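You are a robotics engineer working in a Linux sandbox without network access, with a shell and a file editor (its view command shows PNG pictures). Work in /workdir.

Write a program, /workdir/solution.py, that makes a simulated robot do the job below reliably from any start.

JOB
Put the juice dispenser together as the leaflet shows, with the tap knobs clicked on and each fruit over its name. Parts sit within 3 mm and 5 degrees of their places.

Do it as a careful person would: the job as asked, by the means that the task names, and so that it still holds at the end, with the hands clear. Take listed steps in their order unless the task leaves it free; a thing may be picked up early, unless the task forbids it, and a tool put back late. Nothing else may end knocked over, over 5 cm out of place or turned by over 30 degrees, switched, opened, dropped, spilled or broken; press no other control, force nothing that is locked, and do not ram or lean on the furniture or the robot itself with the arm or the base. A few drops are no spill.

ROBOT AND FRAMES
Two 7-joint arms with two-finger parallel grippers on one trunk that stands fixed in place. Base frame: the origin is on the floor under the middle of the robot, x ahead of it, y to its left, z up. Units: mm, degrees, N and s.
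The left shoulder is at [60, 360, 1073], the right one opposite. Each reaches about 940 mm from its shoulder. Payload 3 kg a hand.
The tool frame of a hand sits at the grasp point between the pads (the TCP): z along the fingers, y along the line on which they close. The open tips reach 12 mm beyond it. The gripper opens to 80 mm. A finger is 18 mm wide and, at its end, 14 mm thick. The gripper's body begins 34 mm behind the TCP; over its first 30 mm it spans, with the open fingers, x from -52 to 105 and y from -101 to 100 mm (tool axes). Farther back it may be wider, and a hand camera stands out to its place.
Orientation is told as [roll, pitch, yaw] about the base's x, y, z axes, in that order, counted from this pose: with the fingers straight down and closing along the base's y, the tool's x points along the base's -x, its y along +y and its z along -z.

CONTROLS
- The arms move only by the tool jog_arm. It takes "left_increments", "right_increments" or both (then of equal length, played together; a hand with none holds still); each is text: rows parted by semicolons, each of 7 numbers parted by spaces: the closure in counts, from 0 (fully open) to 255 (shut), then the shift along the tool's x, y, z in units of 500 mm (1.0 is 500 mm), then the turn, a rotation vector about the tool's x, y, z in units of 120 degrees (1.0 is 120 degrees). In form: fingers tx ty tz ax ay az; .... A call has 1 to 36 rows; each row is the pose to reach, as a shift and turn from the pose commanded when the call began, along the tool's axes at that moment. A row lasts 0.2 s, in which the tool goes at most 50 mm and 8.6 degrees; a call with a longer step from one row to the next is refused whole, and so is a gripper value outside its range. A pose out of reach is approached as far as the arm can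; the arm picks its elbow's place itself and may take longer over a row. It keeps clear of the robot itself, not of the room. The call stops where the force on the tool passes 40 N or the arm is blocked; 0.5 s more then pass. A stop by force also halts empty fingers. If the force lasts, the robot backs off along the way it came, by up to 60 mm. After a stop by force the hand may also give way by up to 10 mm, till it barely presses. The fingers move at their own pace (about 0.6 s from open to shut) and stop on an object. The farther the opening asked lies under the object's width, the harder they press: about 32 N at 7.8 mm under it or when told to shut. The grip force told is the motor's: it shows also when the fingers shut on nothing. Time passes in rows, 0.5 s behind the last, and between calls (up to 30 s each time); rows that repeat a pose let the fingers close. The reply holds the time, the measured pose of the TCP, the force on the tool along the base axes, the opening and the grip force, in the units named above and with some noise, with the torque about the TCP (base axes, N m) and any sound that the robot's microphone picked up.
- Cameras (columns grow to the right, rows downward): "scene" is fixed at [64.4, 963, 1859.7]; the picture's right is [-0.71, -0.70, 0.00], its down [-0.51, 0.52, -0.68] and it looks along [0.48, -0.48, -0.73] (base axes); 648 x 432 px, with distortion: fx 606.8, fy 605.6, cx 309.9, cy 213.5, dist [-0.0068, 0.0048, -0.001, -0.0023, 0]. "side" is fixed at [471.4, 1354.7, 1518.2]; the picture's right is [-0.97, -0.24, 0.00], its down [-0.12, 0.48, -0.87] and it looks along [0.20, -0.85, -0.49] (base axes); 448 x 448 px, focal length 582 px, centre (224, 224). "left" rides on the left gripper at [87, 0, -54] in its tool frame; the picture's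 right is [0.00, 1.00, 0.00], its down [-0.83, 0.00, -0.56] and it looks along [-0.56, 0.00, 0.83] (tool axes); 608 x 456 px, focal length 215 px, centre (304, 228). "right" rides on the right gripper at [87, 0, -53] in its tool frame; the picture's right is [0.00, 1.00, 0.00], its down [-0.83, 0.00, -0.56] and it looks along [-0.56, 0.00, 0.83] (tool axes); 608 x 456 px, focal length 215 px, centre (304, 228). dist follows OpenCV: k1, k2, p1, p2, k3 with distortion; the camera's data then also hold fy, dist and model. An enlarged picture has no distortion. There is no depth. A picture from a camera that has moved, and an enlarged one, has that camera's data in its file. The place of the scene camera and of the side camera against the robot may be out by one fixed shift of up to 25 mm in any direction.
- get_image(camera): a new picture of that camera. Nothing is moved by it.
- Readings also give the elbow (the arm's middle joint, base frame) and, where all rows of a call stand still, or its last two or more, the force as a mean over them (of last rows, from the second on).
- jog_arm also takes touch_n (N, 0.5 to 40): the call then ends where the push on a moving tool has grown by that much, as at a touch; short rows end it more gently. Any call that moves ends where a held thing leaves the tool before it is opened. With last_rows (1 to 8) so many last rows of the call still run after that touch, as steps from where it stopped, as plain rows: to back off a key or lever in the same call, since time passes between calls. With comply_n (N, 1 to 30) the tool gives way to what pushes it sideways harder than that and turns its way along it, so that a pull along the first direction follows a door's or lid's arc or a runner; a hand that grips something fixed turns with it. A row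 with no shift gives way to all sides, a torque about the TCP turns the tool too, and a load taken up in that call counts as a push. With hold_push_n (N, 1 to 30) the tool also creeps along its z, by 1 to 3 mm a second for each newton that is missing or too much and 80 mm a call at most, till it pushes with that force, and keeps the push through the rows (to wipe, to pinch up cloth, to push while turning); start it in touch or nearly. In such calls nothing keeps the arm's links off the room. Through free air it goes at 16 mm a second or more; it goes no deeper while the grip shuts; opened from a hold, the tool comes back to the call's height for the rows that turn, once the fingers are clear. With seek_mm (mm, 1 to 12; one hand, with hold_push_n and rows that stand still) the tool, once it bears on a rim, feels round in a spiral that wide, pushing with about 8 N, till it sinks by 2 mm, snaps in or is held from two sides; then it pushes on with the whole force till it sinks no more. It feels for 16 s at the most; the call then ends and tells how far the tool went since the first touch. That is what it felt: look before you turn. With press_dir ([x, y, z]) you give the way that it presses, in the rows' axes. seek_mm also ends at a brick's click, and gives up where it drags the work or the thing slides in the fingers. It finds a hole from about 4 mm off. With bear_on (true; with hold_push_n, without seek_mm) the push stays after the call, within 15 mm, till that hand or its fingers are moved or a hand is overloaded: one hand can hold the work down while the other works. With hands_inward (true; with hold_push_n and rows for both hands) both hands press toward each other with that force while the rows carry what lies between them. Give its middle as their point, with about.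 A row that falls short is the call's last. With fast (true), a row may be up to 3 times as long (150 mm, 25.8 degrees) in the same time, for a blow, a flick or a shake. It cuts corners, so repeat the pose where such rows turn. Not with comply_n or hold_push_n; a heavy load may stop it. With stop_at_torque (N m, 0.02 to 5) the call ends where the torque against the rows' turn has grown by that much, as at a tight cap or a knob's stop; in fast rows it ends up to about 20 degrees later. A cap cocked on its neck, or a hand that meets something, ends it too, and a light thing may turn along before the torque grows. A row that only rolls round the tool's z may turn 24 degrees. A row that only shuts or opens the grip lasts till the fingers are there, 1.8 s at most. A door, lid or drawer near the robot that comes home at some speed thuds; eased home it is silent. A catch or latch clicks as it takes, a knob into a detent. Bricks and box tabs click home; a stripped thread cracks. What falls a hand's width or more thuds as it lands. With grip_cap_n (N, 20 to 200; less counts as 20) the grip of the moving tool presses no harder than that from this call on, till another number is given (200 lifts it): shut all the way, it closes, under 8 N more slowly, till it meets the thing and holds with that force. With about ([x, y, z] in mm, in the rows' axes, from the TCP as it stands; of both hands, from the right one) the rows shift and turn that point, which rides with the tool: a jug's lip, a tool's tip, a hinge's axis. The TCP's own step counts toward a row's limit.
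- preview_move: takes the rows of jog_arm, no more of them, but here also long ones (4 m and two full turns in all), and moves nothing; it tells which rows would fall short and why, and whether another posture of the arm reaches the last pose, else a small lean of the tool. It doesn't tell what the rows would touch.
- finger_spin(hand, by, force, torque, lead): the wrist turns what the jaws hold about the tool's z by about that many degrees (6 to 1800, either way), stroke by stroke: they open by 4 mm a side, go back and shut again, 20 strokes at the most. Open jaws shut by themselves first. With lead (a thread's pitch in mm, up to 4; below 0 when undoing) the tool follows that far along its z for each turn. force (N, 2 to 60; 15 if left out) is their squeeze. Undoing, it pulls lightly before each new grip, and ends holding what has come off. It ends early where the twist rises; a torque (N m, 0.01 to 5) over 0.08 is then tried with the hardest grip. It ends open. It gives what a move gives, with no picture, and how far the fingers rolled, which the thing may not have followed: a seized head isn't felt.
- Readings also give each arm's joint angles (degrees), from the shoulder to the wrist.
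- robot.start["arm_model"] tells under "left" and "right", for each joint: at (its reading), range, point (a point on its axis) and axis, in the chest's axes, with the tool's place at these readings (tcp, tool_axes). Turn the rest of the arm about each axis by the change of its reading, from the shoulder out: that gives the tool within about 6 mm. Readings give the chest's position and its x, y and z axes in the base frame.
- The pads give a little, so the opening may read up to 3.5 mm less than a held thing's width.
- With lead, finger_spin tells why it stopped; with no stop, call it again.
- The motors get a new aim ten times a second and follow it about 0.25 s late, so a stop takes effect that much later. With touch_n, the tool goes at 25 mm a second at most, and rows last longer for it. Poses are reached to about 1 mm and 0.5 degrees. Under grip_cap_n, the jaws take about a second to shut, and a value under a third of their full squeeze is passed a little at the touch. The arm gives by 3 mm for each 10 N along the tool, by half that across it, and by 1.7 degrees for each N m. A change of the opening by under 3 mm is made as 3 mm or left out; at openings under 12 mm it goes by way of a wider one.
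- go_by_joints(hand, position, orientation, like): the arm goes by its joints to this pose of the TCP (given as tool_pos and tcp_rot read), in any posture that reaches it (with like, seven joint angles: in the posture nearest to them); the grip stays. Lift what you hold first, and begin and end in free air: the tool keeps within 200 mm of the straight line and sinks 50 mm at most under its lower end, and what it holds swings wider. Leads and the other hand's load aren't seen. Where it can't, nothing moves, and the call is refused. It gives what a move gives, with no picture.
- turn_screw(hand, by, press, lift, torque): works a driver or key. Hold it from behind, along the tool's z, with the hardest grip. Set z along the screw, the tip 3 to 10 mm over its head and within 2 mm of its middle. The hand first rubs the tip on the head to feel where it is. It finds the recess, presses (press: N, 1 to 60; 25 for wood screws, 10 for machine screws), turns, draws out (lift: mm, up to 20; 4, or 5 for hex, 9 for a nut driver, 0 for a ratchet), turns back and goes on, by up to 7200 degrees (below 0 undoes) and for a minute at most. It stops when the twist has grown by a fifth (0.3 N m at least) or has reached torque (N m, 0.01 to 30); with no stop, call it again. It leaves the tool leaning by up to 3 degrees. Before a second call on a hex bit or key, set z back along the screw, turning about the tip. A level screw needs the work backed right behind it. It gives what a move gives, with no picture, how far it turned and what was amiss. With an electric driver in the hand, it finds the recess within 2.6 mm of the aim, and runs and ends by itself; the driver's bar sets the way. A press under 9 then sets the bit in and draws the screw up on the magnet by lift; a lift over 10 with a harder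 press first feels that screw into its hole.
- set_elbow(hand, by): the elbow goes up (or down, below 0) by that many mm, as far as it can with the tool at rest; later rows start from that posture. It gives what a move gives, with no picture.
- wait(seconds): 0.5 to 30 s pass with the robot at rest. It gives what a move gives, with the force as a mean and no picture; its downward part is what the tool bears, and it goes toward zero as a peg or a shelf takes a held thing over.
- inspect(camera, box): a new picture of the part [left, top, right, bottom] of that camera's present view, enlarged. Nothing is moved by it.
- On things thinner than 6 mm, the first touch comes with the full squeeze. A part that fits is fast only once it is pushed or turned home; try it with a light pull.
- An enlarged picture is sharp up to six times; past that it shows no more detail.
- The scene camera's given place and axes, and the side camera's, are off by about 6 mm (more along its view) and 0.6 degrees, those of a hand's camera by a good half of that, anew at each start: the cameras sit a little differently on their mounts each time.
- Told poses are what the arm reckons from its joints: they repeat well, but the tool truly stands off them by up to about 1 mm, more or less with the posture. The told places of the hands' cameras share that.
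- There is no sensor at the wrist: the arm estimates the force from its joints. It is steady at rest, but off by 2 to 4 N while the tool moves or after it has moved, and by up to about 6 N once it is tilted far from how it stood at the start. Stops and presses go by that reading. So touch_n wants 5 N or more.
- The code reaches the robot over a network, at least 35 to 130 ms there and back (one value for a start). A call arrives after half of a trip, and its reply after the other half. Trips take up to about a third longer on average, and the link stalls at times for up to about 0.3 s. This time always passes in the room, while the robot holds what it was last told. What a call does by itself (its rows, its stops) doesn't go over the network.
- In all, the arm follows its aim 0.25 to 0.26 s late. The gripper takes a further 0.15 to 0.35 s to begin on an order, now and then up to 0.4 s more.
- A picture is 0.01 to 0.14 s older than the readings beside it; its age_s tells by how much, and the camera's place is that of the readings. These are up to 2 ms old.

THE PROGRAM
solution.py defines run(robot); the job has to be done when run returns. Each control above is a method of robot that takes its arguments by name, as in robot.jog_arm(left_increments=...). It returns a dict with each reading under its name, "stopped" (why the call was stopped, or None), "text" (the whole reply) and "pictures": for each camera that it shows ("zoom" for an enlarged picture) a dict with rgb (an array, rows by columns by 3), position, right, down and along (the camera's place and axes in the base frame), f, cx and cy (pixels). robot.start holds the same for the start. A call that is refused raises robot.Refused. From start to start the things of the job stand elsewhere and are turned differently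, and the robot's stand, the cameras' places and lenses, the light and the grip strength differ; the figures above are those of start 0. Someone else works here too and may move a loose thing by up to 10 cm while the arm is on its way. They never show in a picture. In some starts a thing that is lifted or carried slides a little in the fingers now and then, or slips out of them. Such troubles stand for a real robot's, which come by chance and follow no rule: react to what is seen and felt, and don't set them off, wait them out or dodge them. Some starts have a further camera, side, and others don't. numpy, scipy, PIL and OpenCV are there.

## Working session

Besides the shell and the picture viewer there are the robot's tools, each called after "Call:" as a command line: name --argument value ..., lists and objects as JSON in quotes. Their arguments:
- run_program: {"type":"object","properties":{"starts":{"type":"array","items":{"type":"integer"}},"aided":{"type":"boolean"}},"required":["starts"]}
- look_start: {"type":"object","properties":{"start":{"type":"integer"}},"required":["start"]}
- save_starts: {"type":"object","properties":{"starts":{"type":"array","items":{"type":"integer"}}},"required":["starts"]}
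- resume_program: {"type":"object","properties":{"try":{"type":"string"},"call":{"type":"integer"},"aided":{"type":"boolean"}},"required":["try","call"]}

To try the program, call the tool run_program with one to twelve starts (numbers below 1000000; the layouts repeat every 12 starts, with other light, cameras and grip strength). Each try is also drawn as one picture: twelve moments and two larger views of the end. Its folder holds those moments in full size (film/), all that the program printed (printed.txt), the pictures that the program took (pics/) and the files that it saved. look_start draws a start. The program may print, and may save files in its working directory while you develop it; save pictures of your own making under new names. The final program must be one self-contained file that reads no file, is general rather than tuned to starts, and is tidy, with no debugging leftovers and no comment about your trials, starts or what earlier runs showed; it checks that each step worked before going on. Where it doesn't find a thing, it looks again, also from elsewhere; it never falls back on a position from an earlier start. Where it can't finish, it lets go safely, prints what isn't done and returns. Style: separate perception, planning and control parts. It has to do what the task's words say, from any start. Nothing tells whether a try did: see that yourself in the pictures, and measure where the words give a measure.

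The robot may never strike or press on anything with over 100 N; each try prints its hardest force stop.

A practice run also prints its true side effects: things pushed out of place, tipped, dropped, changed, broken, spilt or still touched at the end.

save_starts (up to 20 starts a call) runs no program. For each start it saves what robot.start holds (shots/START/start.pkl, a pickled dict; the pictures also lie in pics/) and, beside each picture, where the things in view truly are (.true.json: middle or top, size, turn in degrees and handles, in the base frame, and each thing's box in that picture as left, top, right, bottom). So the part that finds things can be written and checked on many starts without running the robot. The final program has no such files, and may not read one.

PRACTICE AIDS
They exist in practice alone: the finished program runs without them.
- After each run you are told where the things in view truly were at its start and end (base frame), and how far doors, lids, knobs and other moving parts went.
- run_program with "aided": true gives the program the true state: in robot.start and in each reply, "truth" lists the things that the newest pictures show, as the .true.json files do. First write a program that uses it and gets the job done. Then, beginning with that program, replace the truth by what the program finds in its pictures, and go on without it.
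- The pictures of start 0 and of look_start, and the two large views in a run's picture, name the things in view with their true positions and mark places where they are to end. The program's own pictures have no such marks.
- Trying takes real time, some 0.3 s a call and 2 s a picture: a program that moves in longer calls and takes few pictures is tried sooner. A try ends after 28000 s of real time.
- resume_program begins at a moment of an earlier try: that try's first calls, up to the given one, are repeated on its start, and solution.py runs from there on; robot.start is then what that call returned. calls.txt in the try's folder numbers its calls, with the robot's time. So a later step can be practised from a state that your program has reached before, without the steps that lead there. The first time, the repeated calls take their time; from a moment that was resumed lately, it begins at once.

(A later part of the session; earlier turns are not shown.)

```bash
cd /workdir; cat dev/src/10_geometry.py dev/src/20_models.py
```

```text
"""Assemble the two-bowl juice dispenser in the order of its leaflet.

Lengths are in mm and angles in degrees; a pose is a 4 x 4 matrix in the robot's base frame.
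The file runs: geometry, part models, perception, planning, control, the job.
"""
import contextlib
import itertools
from dataclasses import dataclass, field, replace
from functools import cached_property, lru_cache

import cv2
import numpy as np
from scipy.ndimage import maximum_filter1d
from scipy.optimize import least_squares
from scipy.spatial.transform import Rotation

# ======================================================================================
# Geometry
# ======================================================================================

UP = np.array([0.0, 0.0, 1.0])


def unit(v):
    return v / (np.linalg.norm(v, axis=-1, keepdims=True) + 1e-12)


def wrap(angle, period=360.0):
    return (angle + period / 2) % period - period / 2


def turn(axes, angles):
    return Rotation.from_euler(axes, angles, degrees=True).as_matrix()


def make_pose(position=(0, 0, 0), axes=None):
    pose = np.eye(4)
    pose[:3, 3] = position
    if axes is not None:
        pose[:3, :3] = axes
    return pose


def inverse(pose):
    return make_pose(-pose[:3, :3].T @ pose[:3, 3], pose[:3, :3].T)


def to_world(pose, points):
    return np.asarray(points, float) @ pose[:3, :3].T + pose[:3, 3]


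def to_local(pose, points):
    return (np.asarray(points, float) - pose[:3, 3]) @ pose[:3, :3]


def shifted(pose, offset):
    return make_pose(pose[:3, 3] + offset, pose[:3, :3])


def nudged(pose, step, frame):
    """The pose after a shift (step[:3]) and a turn (step[3:], radians) given in a frame."""
    return frame @ make_pose(step[:3], Rotation.from_rotvec(step[3:]).as_matrix()) @ inverse(frame) @ pose


def spun(pose, point, angle):
    """The pose turned about the vertical through a point."""
    return nudged(pose, np.r_[0, 0, 0, np.radians(angle) * UP], make_pose(point))


def difference(pose, reference, frame):
    """The step that nudged() needs to take the reference to the pose."""
    change = inverse(frame) @ pose @ inverse(reference) @ frame
    return np.r_[change[:3, 3], Rotation.from_matrix(change[:3, :3]).as_rotvec()]


def tilt(pose):
    return angle_between(pose[:3, 2], UP)


def azimuth(v):
    return np.degrees(np.arctan2(v[1], v[0]))


def angle_between(a, b):
    return np.degrees(np.arccos(np.clip(unit(a) @ unit(b), -1, 1)))


def lattice(*ticks):
    return np.stack(np.meshgrid(*ticks, indexing="ij"), -1).reshape(-1, len(ticks))


def square(reach):
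    """The corners of a level square about the origin."""
    return lattice([-reach, reach], [-reach, reach], [0])


def slab_crossing(points, eye, low, high):
    """Where the sight lines from points (0) to the eye (1) enter and leave a box."""
    way = eye - points
    way = np.where(np.abs(way) < 1e-9, 1e-9, way)
    a, b = (low - points) / way, (high - points) / way
    return np.maximum(np.minimum(a, b).max(1), 0), np.minimum(np.maximum(a, b).min(1), 1)


def line_samples(a, b, spacing):
    """Points along a straight edge, clear of its corners, with their tangents."""
    a, b = np.asarray(a, float), np.asarray(b, float)
    count = sample_count(np.linalg.norm(b - a), spacing)
    share = 0.05 + 0.9 * (np.arange(count) + 0.5) / max(count, 1)
    return np.hstack([a + share[:, None] * (b - a), np.tile(unit(b - a), (count, 1))])


def sample_count(length, spacing):
    return int(min(round(length / spacing), 90))


class Box:
    """A cuboid with its sides along the axes. Outline rows: point, tangent, on-silhouette flag."""

    opaque = True

    def __init__(self, xs, ys, zs):
        self.low, self.high = np.sort(np.array([xs, ys, zs], float), axis=1).T

    def distance(self, points):
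        gap = np.maximum(self.low - points, points - self.high)
        return np.linalg.norm(np.maximum(gap, 0), axis=-1) + np.minimum(gap.max(-1), 0)

    def hides(self, points, eye, grow):
        enter, leave = slab_crossing(points, eye, self.low - grow, self.high + grow)
        return enter < leave

    def outline(self, eye, spacing):
        rows = []
        bounds = np.array([self.low, self.high])
        facing = np.array([eye < self.low, eye > self.high])
        for along, i, j in itertools.product(range(3), (0, 1), (0, 1)):
            p, q = (along + 1) % 3, (along + 2) % 3
            if facing[i, p] or facing[j, q]:
                ends = bounds.copy()
                ends[:, p], ends[:, q] = bounds[i, p], bounds[j, q]
                line = line_samples(*ends, spacing)
                rows.append(np.c_[line, np.full(len(line), facing[i, p] != facing[j, q])])
        return np.vstack(rows) if rows else np.zeros((0, 7))

    def skin(self, spacing):
        ticks = [np.linspace(a, b, int(np.ceil((b - a) / spacing)) + 1) for a, b in zip(self.low, self.high)]
        return np.vstack([lattice(*(t[[0, -1]] if k == face else t for k, t in enumerate(ticks)))
                          for face in range(3)])


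class Lathe:
    """A solid of revolution about an upright axis; its (radius, height) profile runs anticlockwise."""

    CREASE = np.cos(np.radians(40))

    def __init__(self, profile, at=(0, 0), opaque=True):
        self.profile = np.array(profile, float)
        self.sides = np.roll(self.profile, -1, 0) - self.profile
        self.normals = unit(self.sides[:, ::-1] * [1, -1])
        self.real = self.profile[:, 0] + np.roll(self.profile[:, 0], -1) > 0
        self.at = np.array([*at, 0.0])
        radius = self.profile[:, 0].max()
        self.low = self.at + [-radius, -radius, self.profile[:, 1].min()]
        self.high = self.at + [radius, radius, self.profile[:, 1].max()]
        self.opaque = opaque

    def distance(self, points):
        r = np.hypot(points[..., 0] - self.at[0], points[..., 1] - self.at[1])
        z = points[..., 2]
        nearest, inside = np.full(r.shape, np.inf), np.zeros(r.shape, bool)
        for (r0, z0), (dr, dz) in zip(self.profile[self.real], self.sides[self.real]):
            share = np.clip(((r - r0) * dr + (z - z0) * dz) / (dr * dr + dz * dz), 0, 1)
            nearest = np.minimum(nearest, np.hypot(r - r0 - share * dr, z - z0 - share * dz))
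            if dz:
                inside ^= ((z0 > z) != (z0 + dz > z)) & (r < r0 + (z - z0) * dr / dz)
        return np.where(inside, -nearest, nearest)

    def hides(self, points, eye, grow):
        enter, leave = slab_crossing(points, eye, self.low - grow, self.high + grow)
        hidden = (enter < leave) & self.opaque
        if hidden.any():
            share = np.linspace(enter[hidden], leave[hidden], 24)[..., None]
            hidden[hidden] = self.distance(points[hidden] + share * (eye - points[hidden])).min(0) < grow
        return hidden

    def ring(self, r, z, angles):
        return self.at + np.c_[r * np.cos(angles), r * np.sin(angles), np.full(len(angles), z)]

    def outline(self, eye, spacing):
        rows = []
        ex, ey, ez = eye - self.at
        for k, (r, z) in enumerate(self.profile):
            angles = np.linspace(0, 2 * np.pi, sample_count(2 * np.pi * r, spacing), endpoint=False)
            sight = np.c_[ex * np.cos(angles) + ey * np.sin(angles) - r, np.full(len(angles), ez - z)]
            before, after = sight @ self.normals[k - 1] > 0, sight @ self.normals[k] > 0
            creased = self.normals[k - 1] @ self.normals[k] < self.CREASE
            circle = np.c_[self.ring(r, z, angles), -np.sin(angles), np.cos(angles), 0 * angles, before != after]
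            rows.append(circle[(before != after) | (creased & before)])
            dr, dz = self.sides[k]
            if self.real[k] and dz > 0:
                cosine = (r + (ez - z) * dr / dz) / (np.hypot(ex, ey) + 1e-9)
                if abs(cosine) < 0.98:
                    grazing = np.arctan2(ey, ex) + np.arccos(cosine) * np.array([-1, 1])
                    for a, b in zip(self.ring(r, z, grazing), self.ring(r + dr, z + dz, grazing)):
                        line = line_samples(a, b, spacing)
                        rows.append(np.c_[line, np.ones(len(line))])
        return np.vstack(rows)

    def skin(self, spacing):
        rings = []
        for start, side in zip(self.profile[self.real], self.sides[self.real]):
            for share in np.arange(0, 1, 1 / np.ceil(np.linalg.norm(side) / spacing)):
                r, z = start + share * side
                count = int(2 * np.pi * r / spacing) + 4
                rings.append(self.ring(r, z, np.arange(count) * 2 * np.pi / count))
        return np.vstack(rings)


class Line:
    """A straight edge without a body."""

    def __init__(self, a, b):
        self.ends = a, b
        self.low, self.high = np.minimum(a, b), np.maximum(a, b)

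    def outline(self, eye, spacing):
        line = line_samples(*self.ends, spacing)
        return np.c_[line, np.ones(len(line))]


class Ring:
    """A level, circular edge without a body."""

    def __init__(self, radius, height, at=(0, 0)):
        self.radius, self.centre = radius, np.array([*at, height], float)
        self.low, self.high = self.centre - [radius, radius, 0], self.centre + [radius, radius, 0]

    def outline(self, eye, spacing):
        angles = np.linspace(0, 2 * np.pi, sample_count(2 * np.pi * self.radius, spacing), endpoint=False)
        spokes = np.c_[np.cos(angles), np.sin(angles), 0 * angles]
        return np.c_[self.centre + self.radius * spokes, np.cross(UP, spokes), np.ones(len(angles))]


class Shape:
    """A union of solids. Pictures show their edges, unless other edges are named."""

    def __init__(self, solids, edges=None):
        self.solids, self.edges = solids, edges or solids
        self.low = np.min([s.low for s in solids or edges], axis=0)
        self.high = np.max([s.high for s in solids or edges], axis=0)
        self.middle, self.span = (self.low + self.high) / 2, (self.high - self.low).max()

    def corners(self, margin=0):
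        return lattice(*zip(self.low - margin, self.high + margin))

    def distance(self, points):
        return np.min([s.distance(points) for s in self.solids], axis=0)

    def hides(self, points, eye, grow):
        hidden = np.zeros(len(points), bool)
        for solid in self.solids:
            hidden |= solid.hides(points, eye, grow)
        return hidden

    def outline(self, eye, spacing):
        rows = np.vstack([edge.outline(eye, spacing) for edge in self.edges])
        return rows[~self.hides(rows[:, :3], eye, -0.15)]

    @lru_cache(maxsize=None)
    def skin(self, spacing):
        return np.vstack([s.skin(spacing) for s in self.solids])

    def heights(self, pose):
        return self.skin(self.span / 12) @ pose[2, :3] + pose[2, 3]

    def resting(self, pose, level):
        """The pose raised or lowered until the shape touches a level."""
        return shifted(pose, (level - self.heights(pose).min()) * UP)


class Squashed:
    """The edges of a shape that is pressed together along one direction, to a share of its width."""

    def __init__(self, shape, direction, share):
        self.shape, self.middle = shape, shape.middle
        self.strain = np.eye(3) - (1 - share) * np.outer(direction, direction)

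    def outline(self, eye, spacing):
        rows = self.shape.outline(np.linalg.solve(self.strain, eye), spacing)
        return np.c_[rows[:, :3] @ self.strain, rows[:, 3:6] @ self.strain, rows[:, 6]]
# ======================================================================================
# Models. A part's origin is under its middle; the base's is on the table between its posts.
# ======================================================================================

STATION = 72.0
TABLE_FRONT, TABLE_BACK = -235.0, 240.0
TAP_AXIS = (-95.0, 0.0)
LABEL_MIDDLE = (-72.2, 82.5)
PAD_HALF_WIDTH, PAD_TIP, PAD_MIDDLE = 9.0, 12.0, 3.0
FULL_OPENING = 80.0
NOMINAL_MOUNT = make_pose([86.8, 0, -53.2], turn("YZ", [-34.23, 90]))


def base_shape():
    solids = [Box((-72.4, 72.4), (-145, 145), (124, 129.3)),
              Box((-72.1, 71), (-144.4, 144.4), (0, 126)),
              Box((-162.7, -71), (-144.4, 144.4), (0, 5.5))]
    labels = []
    for y in (STATION, -STATION):
        solids.append(Lathe([(0, 129), (20, 129), (20, 173), (14, 180), (3, 180), (3, 195), (1.8, 196.5),
                             (0, 196.5)], (0, y)))
        solids.append(Box((-160, -156.5), (y - 30, y + 30), (5, 11.5)))
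        for side in (1, -1):
            solids.append(Box((-160, -71), (y + side * 29, y + side * 32.5), (5, 11.5)))
            solids.append(Box((-72, -62), (y + side * 8.5, y + side * 13.5), (129, 140)))
        x, z = LABEL_MIDDLE
        corners = [(x, y + 42.55 * a, z + 25 * b) for a, b in ((1, 1), (1, -1), (-1, -1), (-1, 1))]
        labels += map(Line, corners, corners[1:] + corners[:1])
    return Shape(solids, solids + labels)


def pan_shape():
    solids, edges = [Box((-39.5, 39.5), (-27.5, 27.5), (0, 3))], []
    for side in (1, -1):
        solids += [Box((side * 39.5, side * 37.3), (-27.5, 27.5), (0, 21.4)),
                   Box((-39.5, 39.5), (side * 27.5, side * 25.3), (0, 21.4))]
        for x, y, z in ((39.55, 27.55, 21.5), (37.3, 25.3, 21.4), (39.55, 27.55, 0.7)):
            edges += [Line((side * x, -24, z), (side * x, 24, z)), Line((-37, side * y, z), (37, side * y, z))]
    return Shape(solids, edges)


def grid_shape():
    sides = [Box((-36, 36), (side * 24, side * 21.7), (0, 28)) for side in (1, -1)]
    ends = [Box((end * 36, end * 33.7), (-22, 22), (12, 28)) for end in (1, -1)]
    slats = [Box((8.68 * k - 2, 8.68 * k + 2), (-22, 22), (22.5, 28)) for k in range(-3, 4)]
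    return Shape(sides + ends + slats)


def paddle_shape():
    solids = [Lathe([(0, 48), (7.3, 48), (7.3, 31), (11, 31), (11, 49.5), (7, 54.5), (7, 97.5), (5, 100), (0, 100)])]
    for side, (inner, heights) in itertools.product((1, -1), [(10, (34, 46)), (24, (0, 35))]):
        radial = (side * inner, side * 36)
        solids += [Box(radial, (-1.5, 1.5), heights), Box((-1.5, 1.5), radial, heights)]
    return Shape(solids)


def bowl_shape():
    glass = Lathe([(28, 0), (60, 0), (60, 125), (57, 125), (57, 6), (28, 6)], opaque=False)
    tap = [Lathe([(6.8, 0), (13, 0), (13, 44), (8.3, 44), (6.8, 42.5)], TAP_AXIS), Box((-84, -59), (-6, 6), (0, 22))]
    return Shape([glass] + tap, [Ring(60.7, 123.3), Ring(57.9, 123.3), Ring(60, 5), Ring(28, 6)] + tap)


def turned(*profile):
    return Shape([Lathe(profile)])


def fruit_shape(radius, half_height, centre):
    """An ellipsoid on a peg."""
    angles = np.linspace(np.arcsin((18 - centre) / half_height), np.pi / 2, 9)
    body = np.c_[radius * np.cos(angles), centre + half_height * np.sin(angles)].round(2)
    return turned((0, 0), (4, 0), (5, 1), (5, 18), *body)


@lru_cache(maxsize=None)
def jaws_shape(opening):
    """Palm and fingers in the tool frame."""
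    solids = [Box((-22, 22), (-102, 102), (-70, -34))]
    for side in (1, -1):
        inner = opening / 2
        solids += [Box((-PAD_HALF_WIDTH, PAD_HALF_WIDTH), (side * inner, side * (inner + 14.5)), (-7, PAD_TIP)),
                   Box((-10, 10), (side * (inner + 8), side * (inner + 21)), (-16, -7)),
                   Box((-11, 11), (side * (inner + 10), side * (inner + 27)), (-34, -16))]
    return Shape(solids)


@lru_cache(maxsize=None)
def hand_shape(opening):
    """The jaws with the gripper's body, its camera and the last link."""
    return Shape(jaws_shape(opening).solids + [
        Box((-24, 24), (-102, 102), (-116, -70)), Box((-52, -22), (-17, 17), (-84, -46)),
        Box((-32, 32), (-35, 35), (-105, -70)), Box((-38, 38), (-92, 92), (-148, -105)),
        Box((74, 106), (-14, 14), (-81, -57)), Box((80, 98), (-14, 14), (-57, -48)),
        Box((22, 76), (-8, 8), (-95, -66)), Lathe([(0, -270), (48, -270), (48, -105), (0, -105)])])


def pad_edges():
    """The dark pads' borders as the hand's own camera sees them with the jaws wide open."""
    edges = []
    for side in (1, -1):
        edges += [Line((9.4, side * 49.25, -5.2), (9.4, side * 49.25, 9.8)),
                  Line((9.4, side * 48.15, -5.3), (-8.2, side * 48.15, -5.3)),
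                  Line((-8.2, side * 40.5, -5.3), (-8.2, side * 48, -5.3))]
    return Shape([], edges)


@dataclass(frozen=True)
class Hold:
    """A way to hold a part: the jaws close on this width, with their tips this high above its foot.

    They close at the angle spin to the part's x axis (None: any), and may stand off its axis,
    aside (as they close) or along (across that). The cost ranks the holds. A rough hold is taken
    anywhere on a fallen part, only to move it into the open.
    """

    width: float
    tip: float
    spin: float = None
    aside: float = 0
    along: float = 0
    cost: float = 0
    rough: bool = False

    def opening(self, play):
        return min(max(self.width + 2 * play, 14), FULL_OPENING)

    def fits(self, width):
        """Whether jaws that stopped at this width have hold of the part."""
        least = self.width / 3 if self.rough else max(self.width - 3.5, self.width / 3)
        return least < width < self.width + 2.5 + 2 * self.rough


@dataclass(eq=False)
class Kind:
    """One sort of thing: how it looks, how it is held, and how it goes into its place.

    period: the turn about its axis after which it is the same again (0 if it is round)
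    stand: how high it stands in a block's hole, if it comes in one
    lies: the ways in which it can lie toppled, each as a turn about its axis and a tilt
    seat: its place, from the foot of its station's post at table level
    entry: how far above the seat it can first touch; lead: how far off its way it still slides in
    tight: if it is a push fit, from how far above the seat; press: the push that seats it, in N
    twist: how far it is turned to and fro while it is pushed in
    halt: how far above the seat the fingers must take a new grip, for the palm to clear the post
    lean: how the fingers had best lean for the camera to see it well
    soft: it squashes in a firm grip; two_way: either end may be up
    """

    name: str
    shape: Shape
    colour: str
    holds: list = ()
    count: int = 2
    period: float = 0
    stand: float = 0
    lies: list = ()
    seat: tuple = ()
    entry: float = 0
    lead: float = 1.3
    tight: float = 0
    press: float = 8
    twist: float = 0
    halt: float = 0
    lean: float = 22
    soft: bool = False
    two_way: bool = False

    @cached_property
    def rests(self):
        """Its poses at rest on a level top, with its middle over the origin."""
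        standing = [] if self.stand else [(0, 0)]
        poses = [make_pose(axes=turn("zy", angles)) @ make_pose(-self.shape.middle) for angles in [*standing, *self.lies]]
        return [self.shape.resting(pose, 0) for pose in poses]


PADS = pad_edges()
TAP = Shape([], [Ring(13, 44, TAP_AXIS), Ring(6.8, 42.5, TAP_AXIS)])
BOWL_HULL = turned((0, 0), (61, 0), (61, 125), (0, 125))
GRID_FRAME = Shape([Box((-36, 36), (-24, 24), (27.9, 28))])
BASE = Kind("base", base_shape(), "white", count=1, period=360)
BLOCK = Kind("block", Shape([Box((-42, 42), (-16, 16), (0, 36))]), "brown", period=180)
BOX_LIES = [(0, 90), (90, 90), (0, 180)]
PAN = Kind("drip pan", pan_shape(), "dark",
           [Hold(56, 8.5, 90), Hold(56, 8.5, 90, along=14, cost=0.6), Hold(56, 8.5, 90, along=27, cost=5),
            Hold(2.5, 8.5, 90, aside=26.7, cost=2.5), Hold(2.5, 8.5, 90, aside=26.7, along=14, cost=3),
            Hold(2.5, 8.5, 0, aside=38.6, cost=5)],
           period=180, lies=BOX_LIES, seat=(-115, 0, 6), entry=6)
GRID = Kind("drip grid", grid_shape(), "white",
            [Hold(48, 20, 90), Hold(48, 20, 90, along=12, cost=1), Hold(48, 12, 90, along=24, cost=5),
             Hold(72, 20, 0, cost=5), Hold(72, 12, 0, along=12, cost=5)],
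            period=180, lies=BOX_LIES, seat=(-115, 0, 10), entry=18)
SEAL = Kind("seal", turned((21.3, 0), (26.5, 0), (28, 1.5), (28, 10), (26, 12), (21.8, 12), (20.3, 10.5),
                           (20.3, 1.5)), "blue", [Hold(55.5, 2.3)],
            seat=(0, 0, 130), entry=50, tight=55, press=26, twist=7, halt=26, soft=True, two_way=True)
BEARING = Kind("bearing", turned((4.3, 0), (6.2, 0), (7, 0.8), (7, 14.7), (6, 16), (4.3, 16), (3.2, 14.8),
                                 (3.2, 1.2)), "black", [Hold(13.5, 2.5), Hold(13.5, 7.5, cost=1.5)],
               lies=[(0, 90)], seat=(0, 0, 180), entry=17, tight=20, press=28, twist=15, two_way=True)
BOWL = Kind("bowl", bowl_shape(), "clear", [Hold(3, 103, aside=58.3)],
            period=360, lies=[(119.7, 90), (-119.7, 90)], seat=(0, 0, 130), entry=13, press=12)
PADDLE = Kind("paddle", paddle_shape(), "white", [Hold(13.5, 81), Hold(13.5, 87, cost=1.5), Hold(13.5, 58)],
              period=90, lies=[(45, 110)], seat=(0, 0, 149), entry=16, twist=5)
PISTON = Kind("piston", turned((0, 0), (5, 0), (6.6, 2), (6.6, 34), (11, 34), (11, 44.5), (3, 44.5), (3, 53.5),
                               (1.8, 55), (0, 55)), "steel", [Hold(21.5, 35.3)],
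              stand=2, lies=[(0, 82.2)], seat=(*TAP_AXIS, 140.7), entry=34, tight=33, press=10, twist=22)
KNOB = Kind("knob", turned((0, 11), (3.2, 11), (3.2, 0), (12, 0), (12, 11), (14, 13), (14, 21.2), (9.3, 25.3),
                           (0, 25.5)), "red", [Hold(27.5, 6), Hold(27.5, 11, cost=1)],
            lies=[(0, 86), (0, 180)], seat=(*TAP_AXIS, 186), entry=10, tight=3.5, press=30, twist=7)
LID = Kind("lid", turned((0, 0), (52, 0), (56, 7), (62, 7), (62, 10), (15, 13), (15, 33), (7.3, 33), (5.35, 31),
                         (5.35, 15), (0, 15)), "dark", [Hold(29.5, 15), Hold(29.5, 20, cost=1)],
           seat=(0, 0, 248), entry=7, lead=2.5)
LIME = Kind("lime", fruit_shape(17.6, 19.1, 32.7), "green", [Hold(34.5, 21)], count=1,
            stand=18, lies=[(0, 93)], seat=(0, 0, 263), entry=18, lead=2.5, twist=5)
MANGO = Kind("mango", fruit_shape(18.35, 22.6, 36.4), "orange", [Hold(36, 24)], count=1,
             stand=18, lies=[(0, 93)], seat=(0, 0, 263), entry=18, lead=2.5, twist=5)

LEAFLET = [PAN, GRID, SEAL, BEARING, BOWL, PADDLE, PISTON, KNOB, LID]
CARRIERS = {GRID: PAN, PISTON: BOWL, KNOB: PISTON, MANGO: LID, LIME: LID}
FRUITS, AT_WALL = (MANGO, LIME), (PAN, GRID)
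WITH_PLAY = (*AT_WALL, LID, *FRUITS)
SEARCH_ORDER = [LID, PAN, SEAL, KNOB, LIME, MANGO, BOWL, GRID, PADDLE, BLOCK, PISTON, BEARING]


@dataclass(eq=False)
class Thing:
    kind: Kind
    pose: np.ndarray
    fixed: bool = False
    fallen: bool = False

    @property
    def middle(self):
        return to_world(self.pose, self.kind.shape.middle)


@dataclass
class Load:
    """A part in a hand: how it is held, its pose in the tool frame, and the stance it was taken at."""

    kind: Kind
    hold: Hold
    grip: np.ndarray
    origin: np.ndarray
```

```bash
cd /workdir; cat dev/src/30_edges.py
```

```text
# ======================================================================================
# Perception: pictures and edges
# ======================================================================================

COLOURS = dict(
    dark=[((-0.12, 0.12), (-0.25, 0.1), (0, 0.75)), ((-0.15, 0.3), (-0.3, 0.7), (0, 0.42))],
    black=[((-0.2, 0.4), (-0.3, 0.8), (0, 0.45))],
    white=[((-0.2, 0.14), (-0.25, 0.28), (0.6, 9))],
    clear=[((-9, 9), (-9, 9), (0, 9))],
    steel=[((-0.2, 0.4), (-0.25, 0.32), (0.2, 9))],
    brown=[((0.19, 0.45), (0.1, 0.7), (0.25, 1.1))],
    blue=[((-9, -0.12), (-9, -0.1), (0, 9))],
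    red=[((0.55, 9), (-0.3, 0.7), (0, 9))],
    green=[((-9, -0.18), (0.55, 9), (0, 9))],
    orange=[((0.15, 0.65), (0.78, 9), (0.55, 9))])
VIVID, PALE = ("blue", "red", "green", "orange"), ("white", "clear", "steel")


@dataclass
class Camera:
    """What is known of a hand's camera: its pose in the tool frame and how it shows grey."""

    mount: np.ndarray = field(default_factory=NOMINAL_MOUNT.copy)
    grey: np.ndarray = field(default_factory=lambda: np.array([180.0, 170.0, 158.0]))


class View:
    """A picture with its camera's pose (x right, y down, z along the view) and the hand in it."""

    def __init__(self, picture, camera, tool_position, opening):
        axes = Rotation.from_matrix(np.transpose([picture[key] for key in ("right", "down", "along")]))
        self.tool = make_pose(tool_position, axes.as_matrix() @ NOMINAL_MOUNT[:3, :3].T)
        self.camera, self.opening = camera, round(opening)
        self.focal, self.centre = picture["f"], np.array([picture["cx"], picture["cy"]]) - 0.5
        self.rgb = cv2.GaussianBlur(np.asarray(picture["rgb"], np.float32), (0, 0), 0.8)
        self.size = np.array(self.rgb.shape[1::-1])

    @property
    def pose(self):
        return self.tool @ self.camera.mount

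    @property
    def eye(self):
        return self.pose[:3, 3]

    def scale(self, point):
        """Pixels per millimetre at a point."""
        return self.focal / max(to_local(self.pose, point)[2], 60.0)

    def project(self, points):
        local = to_local(self.pose, points)
        return self.centre + self.focal * local[..., :2] / np.maximum(local[..., 2:], 1.0)

    def rays(self, pixels):
        flat = (np.asarray(pixels, float) - self.centre) / self.focal
        return unit(np.concatenate([flat, np.ones_like(flat[..., :1])], -1) @ self.pose[:3, :3].T)

    def on_level(self, pixels, height):
        rays = self.rays(pixels)
        return self.eye + rays * (height - self.eye[2]) / np.minimum(rays[..., 2:], -1e-3)

    def covers(self, pixels, margin=0):
        return np.all((pixels >= margin) & (pixels <= self.size - 1 - margin), axis=-1)

    def hidden(self, points, blockers):
        """Which points lie behind the hand itself or one of the (shape, pose) blockers."""
        hidden = jaws_shape(self.opening).hides(to_local(self.tool, points), self.camera.mount[:3, 3], 0.8)
        for shape, pose in blockers:
            hidden |= shape.hides(to_local(pose, points), to_local(pose, self.eye), -0.3)
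        return hidden

    @cached_property
    def grain(self):
        """Cosine and sine of twice the edge direction at each pixel, fading out where it is flat."""
        gx, gy = (cv2.Sobel(self.rgb, cv2.CV_32F, *order, scale=1 / 8) for order in ((1, 0), (0, 1)))
        xx, xy, yy = (cv2.GaussianBlur((a * b).sum(2), (0, 0), 1.0) for a, b in ((gx, gx), (gx, gy), (gy, gy)))
        return np.dstack([xx - yy, 2 * xy]) / (xx + yy + 60)[..., None]

    @cached_property
    def tints(self):
        """Log red/green, log green/blue and brightness at each pixel, against the camera's grey."""
        logs = np.log((self.rgb + 4) / self.camera.grey)
        return np.dstack([-np.diff(logs), self.rgb.max(2) / self.camera.grey.max()]).astype(np.float32)

    def mask(self, colour):
        ranges = [cv2.inRange(self.tints, *np.transpose(limits).astype(float)) for limits in COLOURS[colour]]
        return np.any(ranges, axis=0).astype(np.float32)


def zoom_box(points):
    """The box in a hand camera's picture that takes in these points of the camera's frame."""
    size = np.array([608.0, 456.0])
    pixels = np.clip(size / 2 + 215 * points[:, :2] / np.maximum(points[:, 2:], 1), 0, size)
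    half = size / 2 * np.clip(1.06 * (np.ptp(pixels, axis=0) / size).max(), 1 / 6, 1)
    middle = np.clip((pixels.min(0) + pixels.max(0)) / 2, half, size - half)
    return [int(round(x)) for x in (*(middle - half), *(middle + half))]


def sample(image, pixels, border=cv2.BORDER_CONSTANT):
    """Values of an image at a two-dimensional array of pixels."""
    pixels = np.asarray(pixels, np.float32)
    return cv2.remap(image, pixels[..., 0], pixels[..., 1], cv2.INTER_LINEAR, borderMode=border)


class Outline:
    """The edges of a posed shape that a view should show, and where they turn up in it."""

    GAP = 4.0

    def __init__(self, view, shape, pose, blockers=()):
        self.view = view
        self.scale = view.scale(to_world(pose, shape.middle))
        rows = shape.outline(to_local(pose, view.eye), self.GAP / self.scale)
        points = to_world(pose, rows[:, :3])
        keep = view.covers(view.project(points), 3) & (to_local(view.pose, points)[:, 2] > 15)
        if shape is not PADS:
            keep[keep] = ~view.hidden(points[keep], blockers)
        self.points, self.outer = points[keep], rows[keep, 6] > 0
        self.shown = self.outer.sum() / max(rows[:, 6].sum(), 1)
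        self.pixels = view.project(self.points)
        along = unit(view.project(self.points + 0.05 * rows[keep, 3:6] @ pose[:3, :3].T) - self.pixels)
        self.normals = along[:, ::-1] * [1, -1]
        self.grain = np.c_[self.normals ** 2 @ [1, -1], 2 * self.normals.prod(1)]

    def jacobian(self, frame):
        """How many pixels each edge moves along its normal for a step of nudged() in the frame."""
        local = to_local(self.view.pose, self.points)
        inward = -(self.normals * local[:, :2]).sum(1) / local[:, 2]
        slopes = np.c_[self.normals, inward] * self.view.focal / local[:, 2:]
        slopes = slopes @ self.view.pose[:3, :3].T @ frame[:3, :3]
        return np.hstack([slopes, np.cross(to_local(frame, self.points), slopes)])

    def match(self, reach):
        """Offset of the likeliest edge within reach pixels of each sample, and a weight for it."""
        if not len(self.points):
            return np.zeros(0), np.zeros(0)
        across = np.arange(-reach - 2, reach + 3)
        colours = sample(self.view.rgb, self.pixels[:, None] + across[:, None] * self.normals[:, None],
                         cv2.BORDER_REPLICATE)
        strength = np.linalg.norm(colours[:, 2:] - colours[:, :-2], axis=2) / 2
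        steps = across[2:-2]
        before, here, after = strength[:, :-2], strength[:, 1:-1], strength[:, 2:]
        merit = np.sqrt(here) * (here >= before) * (here >= after) * np.exp(-(steps / reach) ** 2)
        pick = (np.arange(len(merit)), merit.argmax(1))
        bend = np.minimum(before[pick] - 2 * here[pick] + after[pick], -1e-3)
        offsets = steps[pick[1]] + np.clip((before[pick] - after[pick]) / (2 * bend), -0.5, 0.5)
        return offsets, np.clip((here[pick] - 2.5) / 6, 0, 1) * (merit[pick] > 0)

    def hits(self):
        """Which samples lie on a like-directed edge of the picture."""
        if not len(self.points):
            return np.zeros(0, bool)
        slack = max(1.5, 0.5 * self.scale)
        offsets, weights = self.match(int(slack) + 2)
        grain = unit(sample(self.view.grain, [self.pixels + offsets[:, None] * self.normals])[0])
        return (np.abs(offsets) < slack) & (weights > 0.1) & ((grain * self.grain).sum(1) > 0.7)

    def support(self):
        """The share of the silhouette that the picture bears out."""
        return self.hits()[self.outer].mean() if self.outer.sum() >= 6 else 0.0


def scan(view, shape, guess, reaches, blockers=(), frame=None):
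    """Try poses within reach along and about a frame's axes; give the one best met by like-directed edges."""
    outline = Outline(view, shape, guess, blockers)
    if not len(outline.points):
        return guess
    frame = make_pose(to_world(guess, shape.middle)) if frame is None else frame
    ticks = np.linspace(-1, 1, (65, 31, 17)[np.count_nonzero(reaches) - 1])
    steps = lattice(*(ticks * reach if reach else [0] for reach in np.r_[reaches[:3], np.radians(reaches[3:])]))
    some = slice(None, None, len(outline.points) // 200 + 1)
    points = to_local(frame, outline.points[some]) @ Rotation.from_rotvec(-steps[:, 3:]).as_matrix()
    pixels = view.project(to_world(frame, points + steps[:, None, :3]))
    grain = cv2.GaussianBlur(view.grain, (0, 0), max(1.4 * max(reaches[:3]) * outline.scale / len(ticks), 1.0))
    merit = (sample(grain, pixels) * outline.grain[some]).sum((1, 2))
    return nudged(guess, steps[merit.argmax()], frame)


def fit(views, shape, guess, spread, reach, blockers=(), frame=None):
    """Draw a pose onto the edges that lie within reach mm of its outline.

    spread gives how far it may plausibly shift along and turn about the frame's three axes.
    """
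    frame = make_pose(to_world(guess, shape.middle)) if frame is None else frame
    firmness = 1 / np.maximum(np.r_[spread[:3], np.radians(spread[3:])], 1e-6) ** 2
    pose = guess
    for share in (1, 1, 0.6, 0.4, 0.25, 0):
        matrix, vector = np.diag(firmness), -firmness * difference(pose, guess, frame)
        for view in views:
            outline = Outline(view, shape, pose, blockers)
            pixels = int(max(share * reach, 0.5) * outline.scale) + 2
            offsets, weights = outline.match(pixels)
            weights = weights / (1 + (3 * offsets / pixels) ** 2) / max(1.0, 0.5 * outline.scale) ** 2
            jacobian = outline.jacobian(frame)
            matrix += jacobian.T @ (weights[:, None] * jacobian)
            vector += jacobian.T @ (weights * offsets)
        pose = nudged(pose, np.linalg.solve(matrix, vector), frame)
    return pose
```

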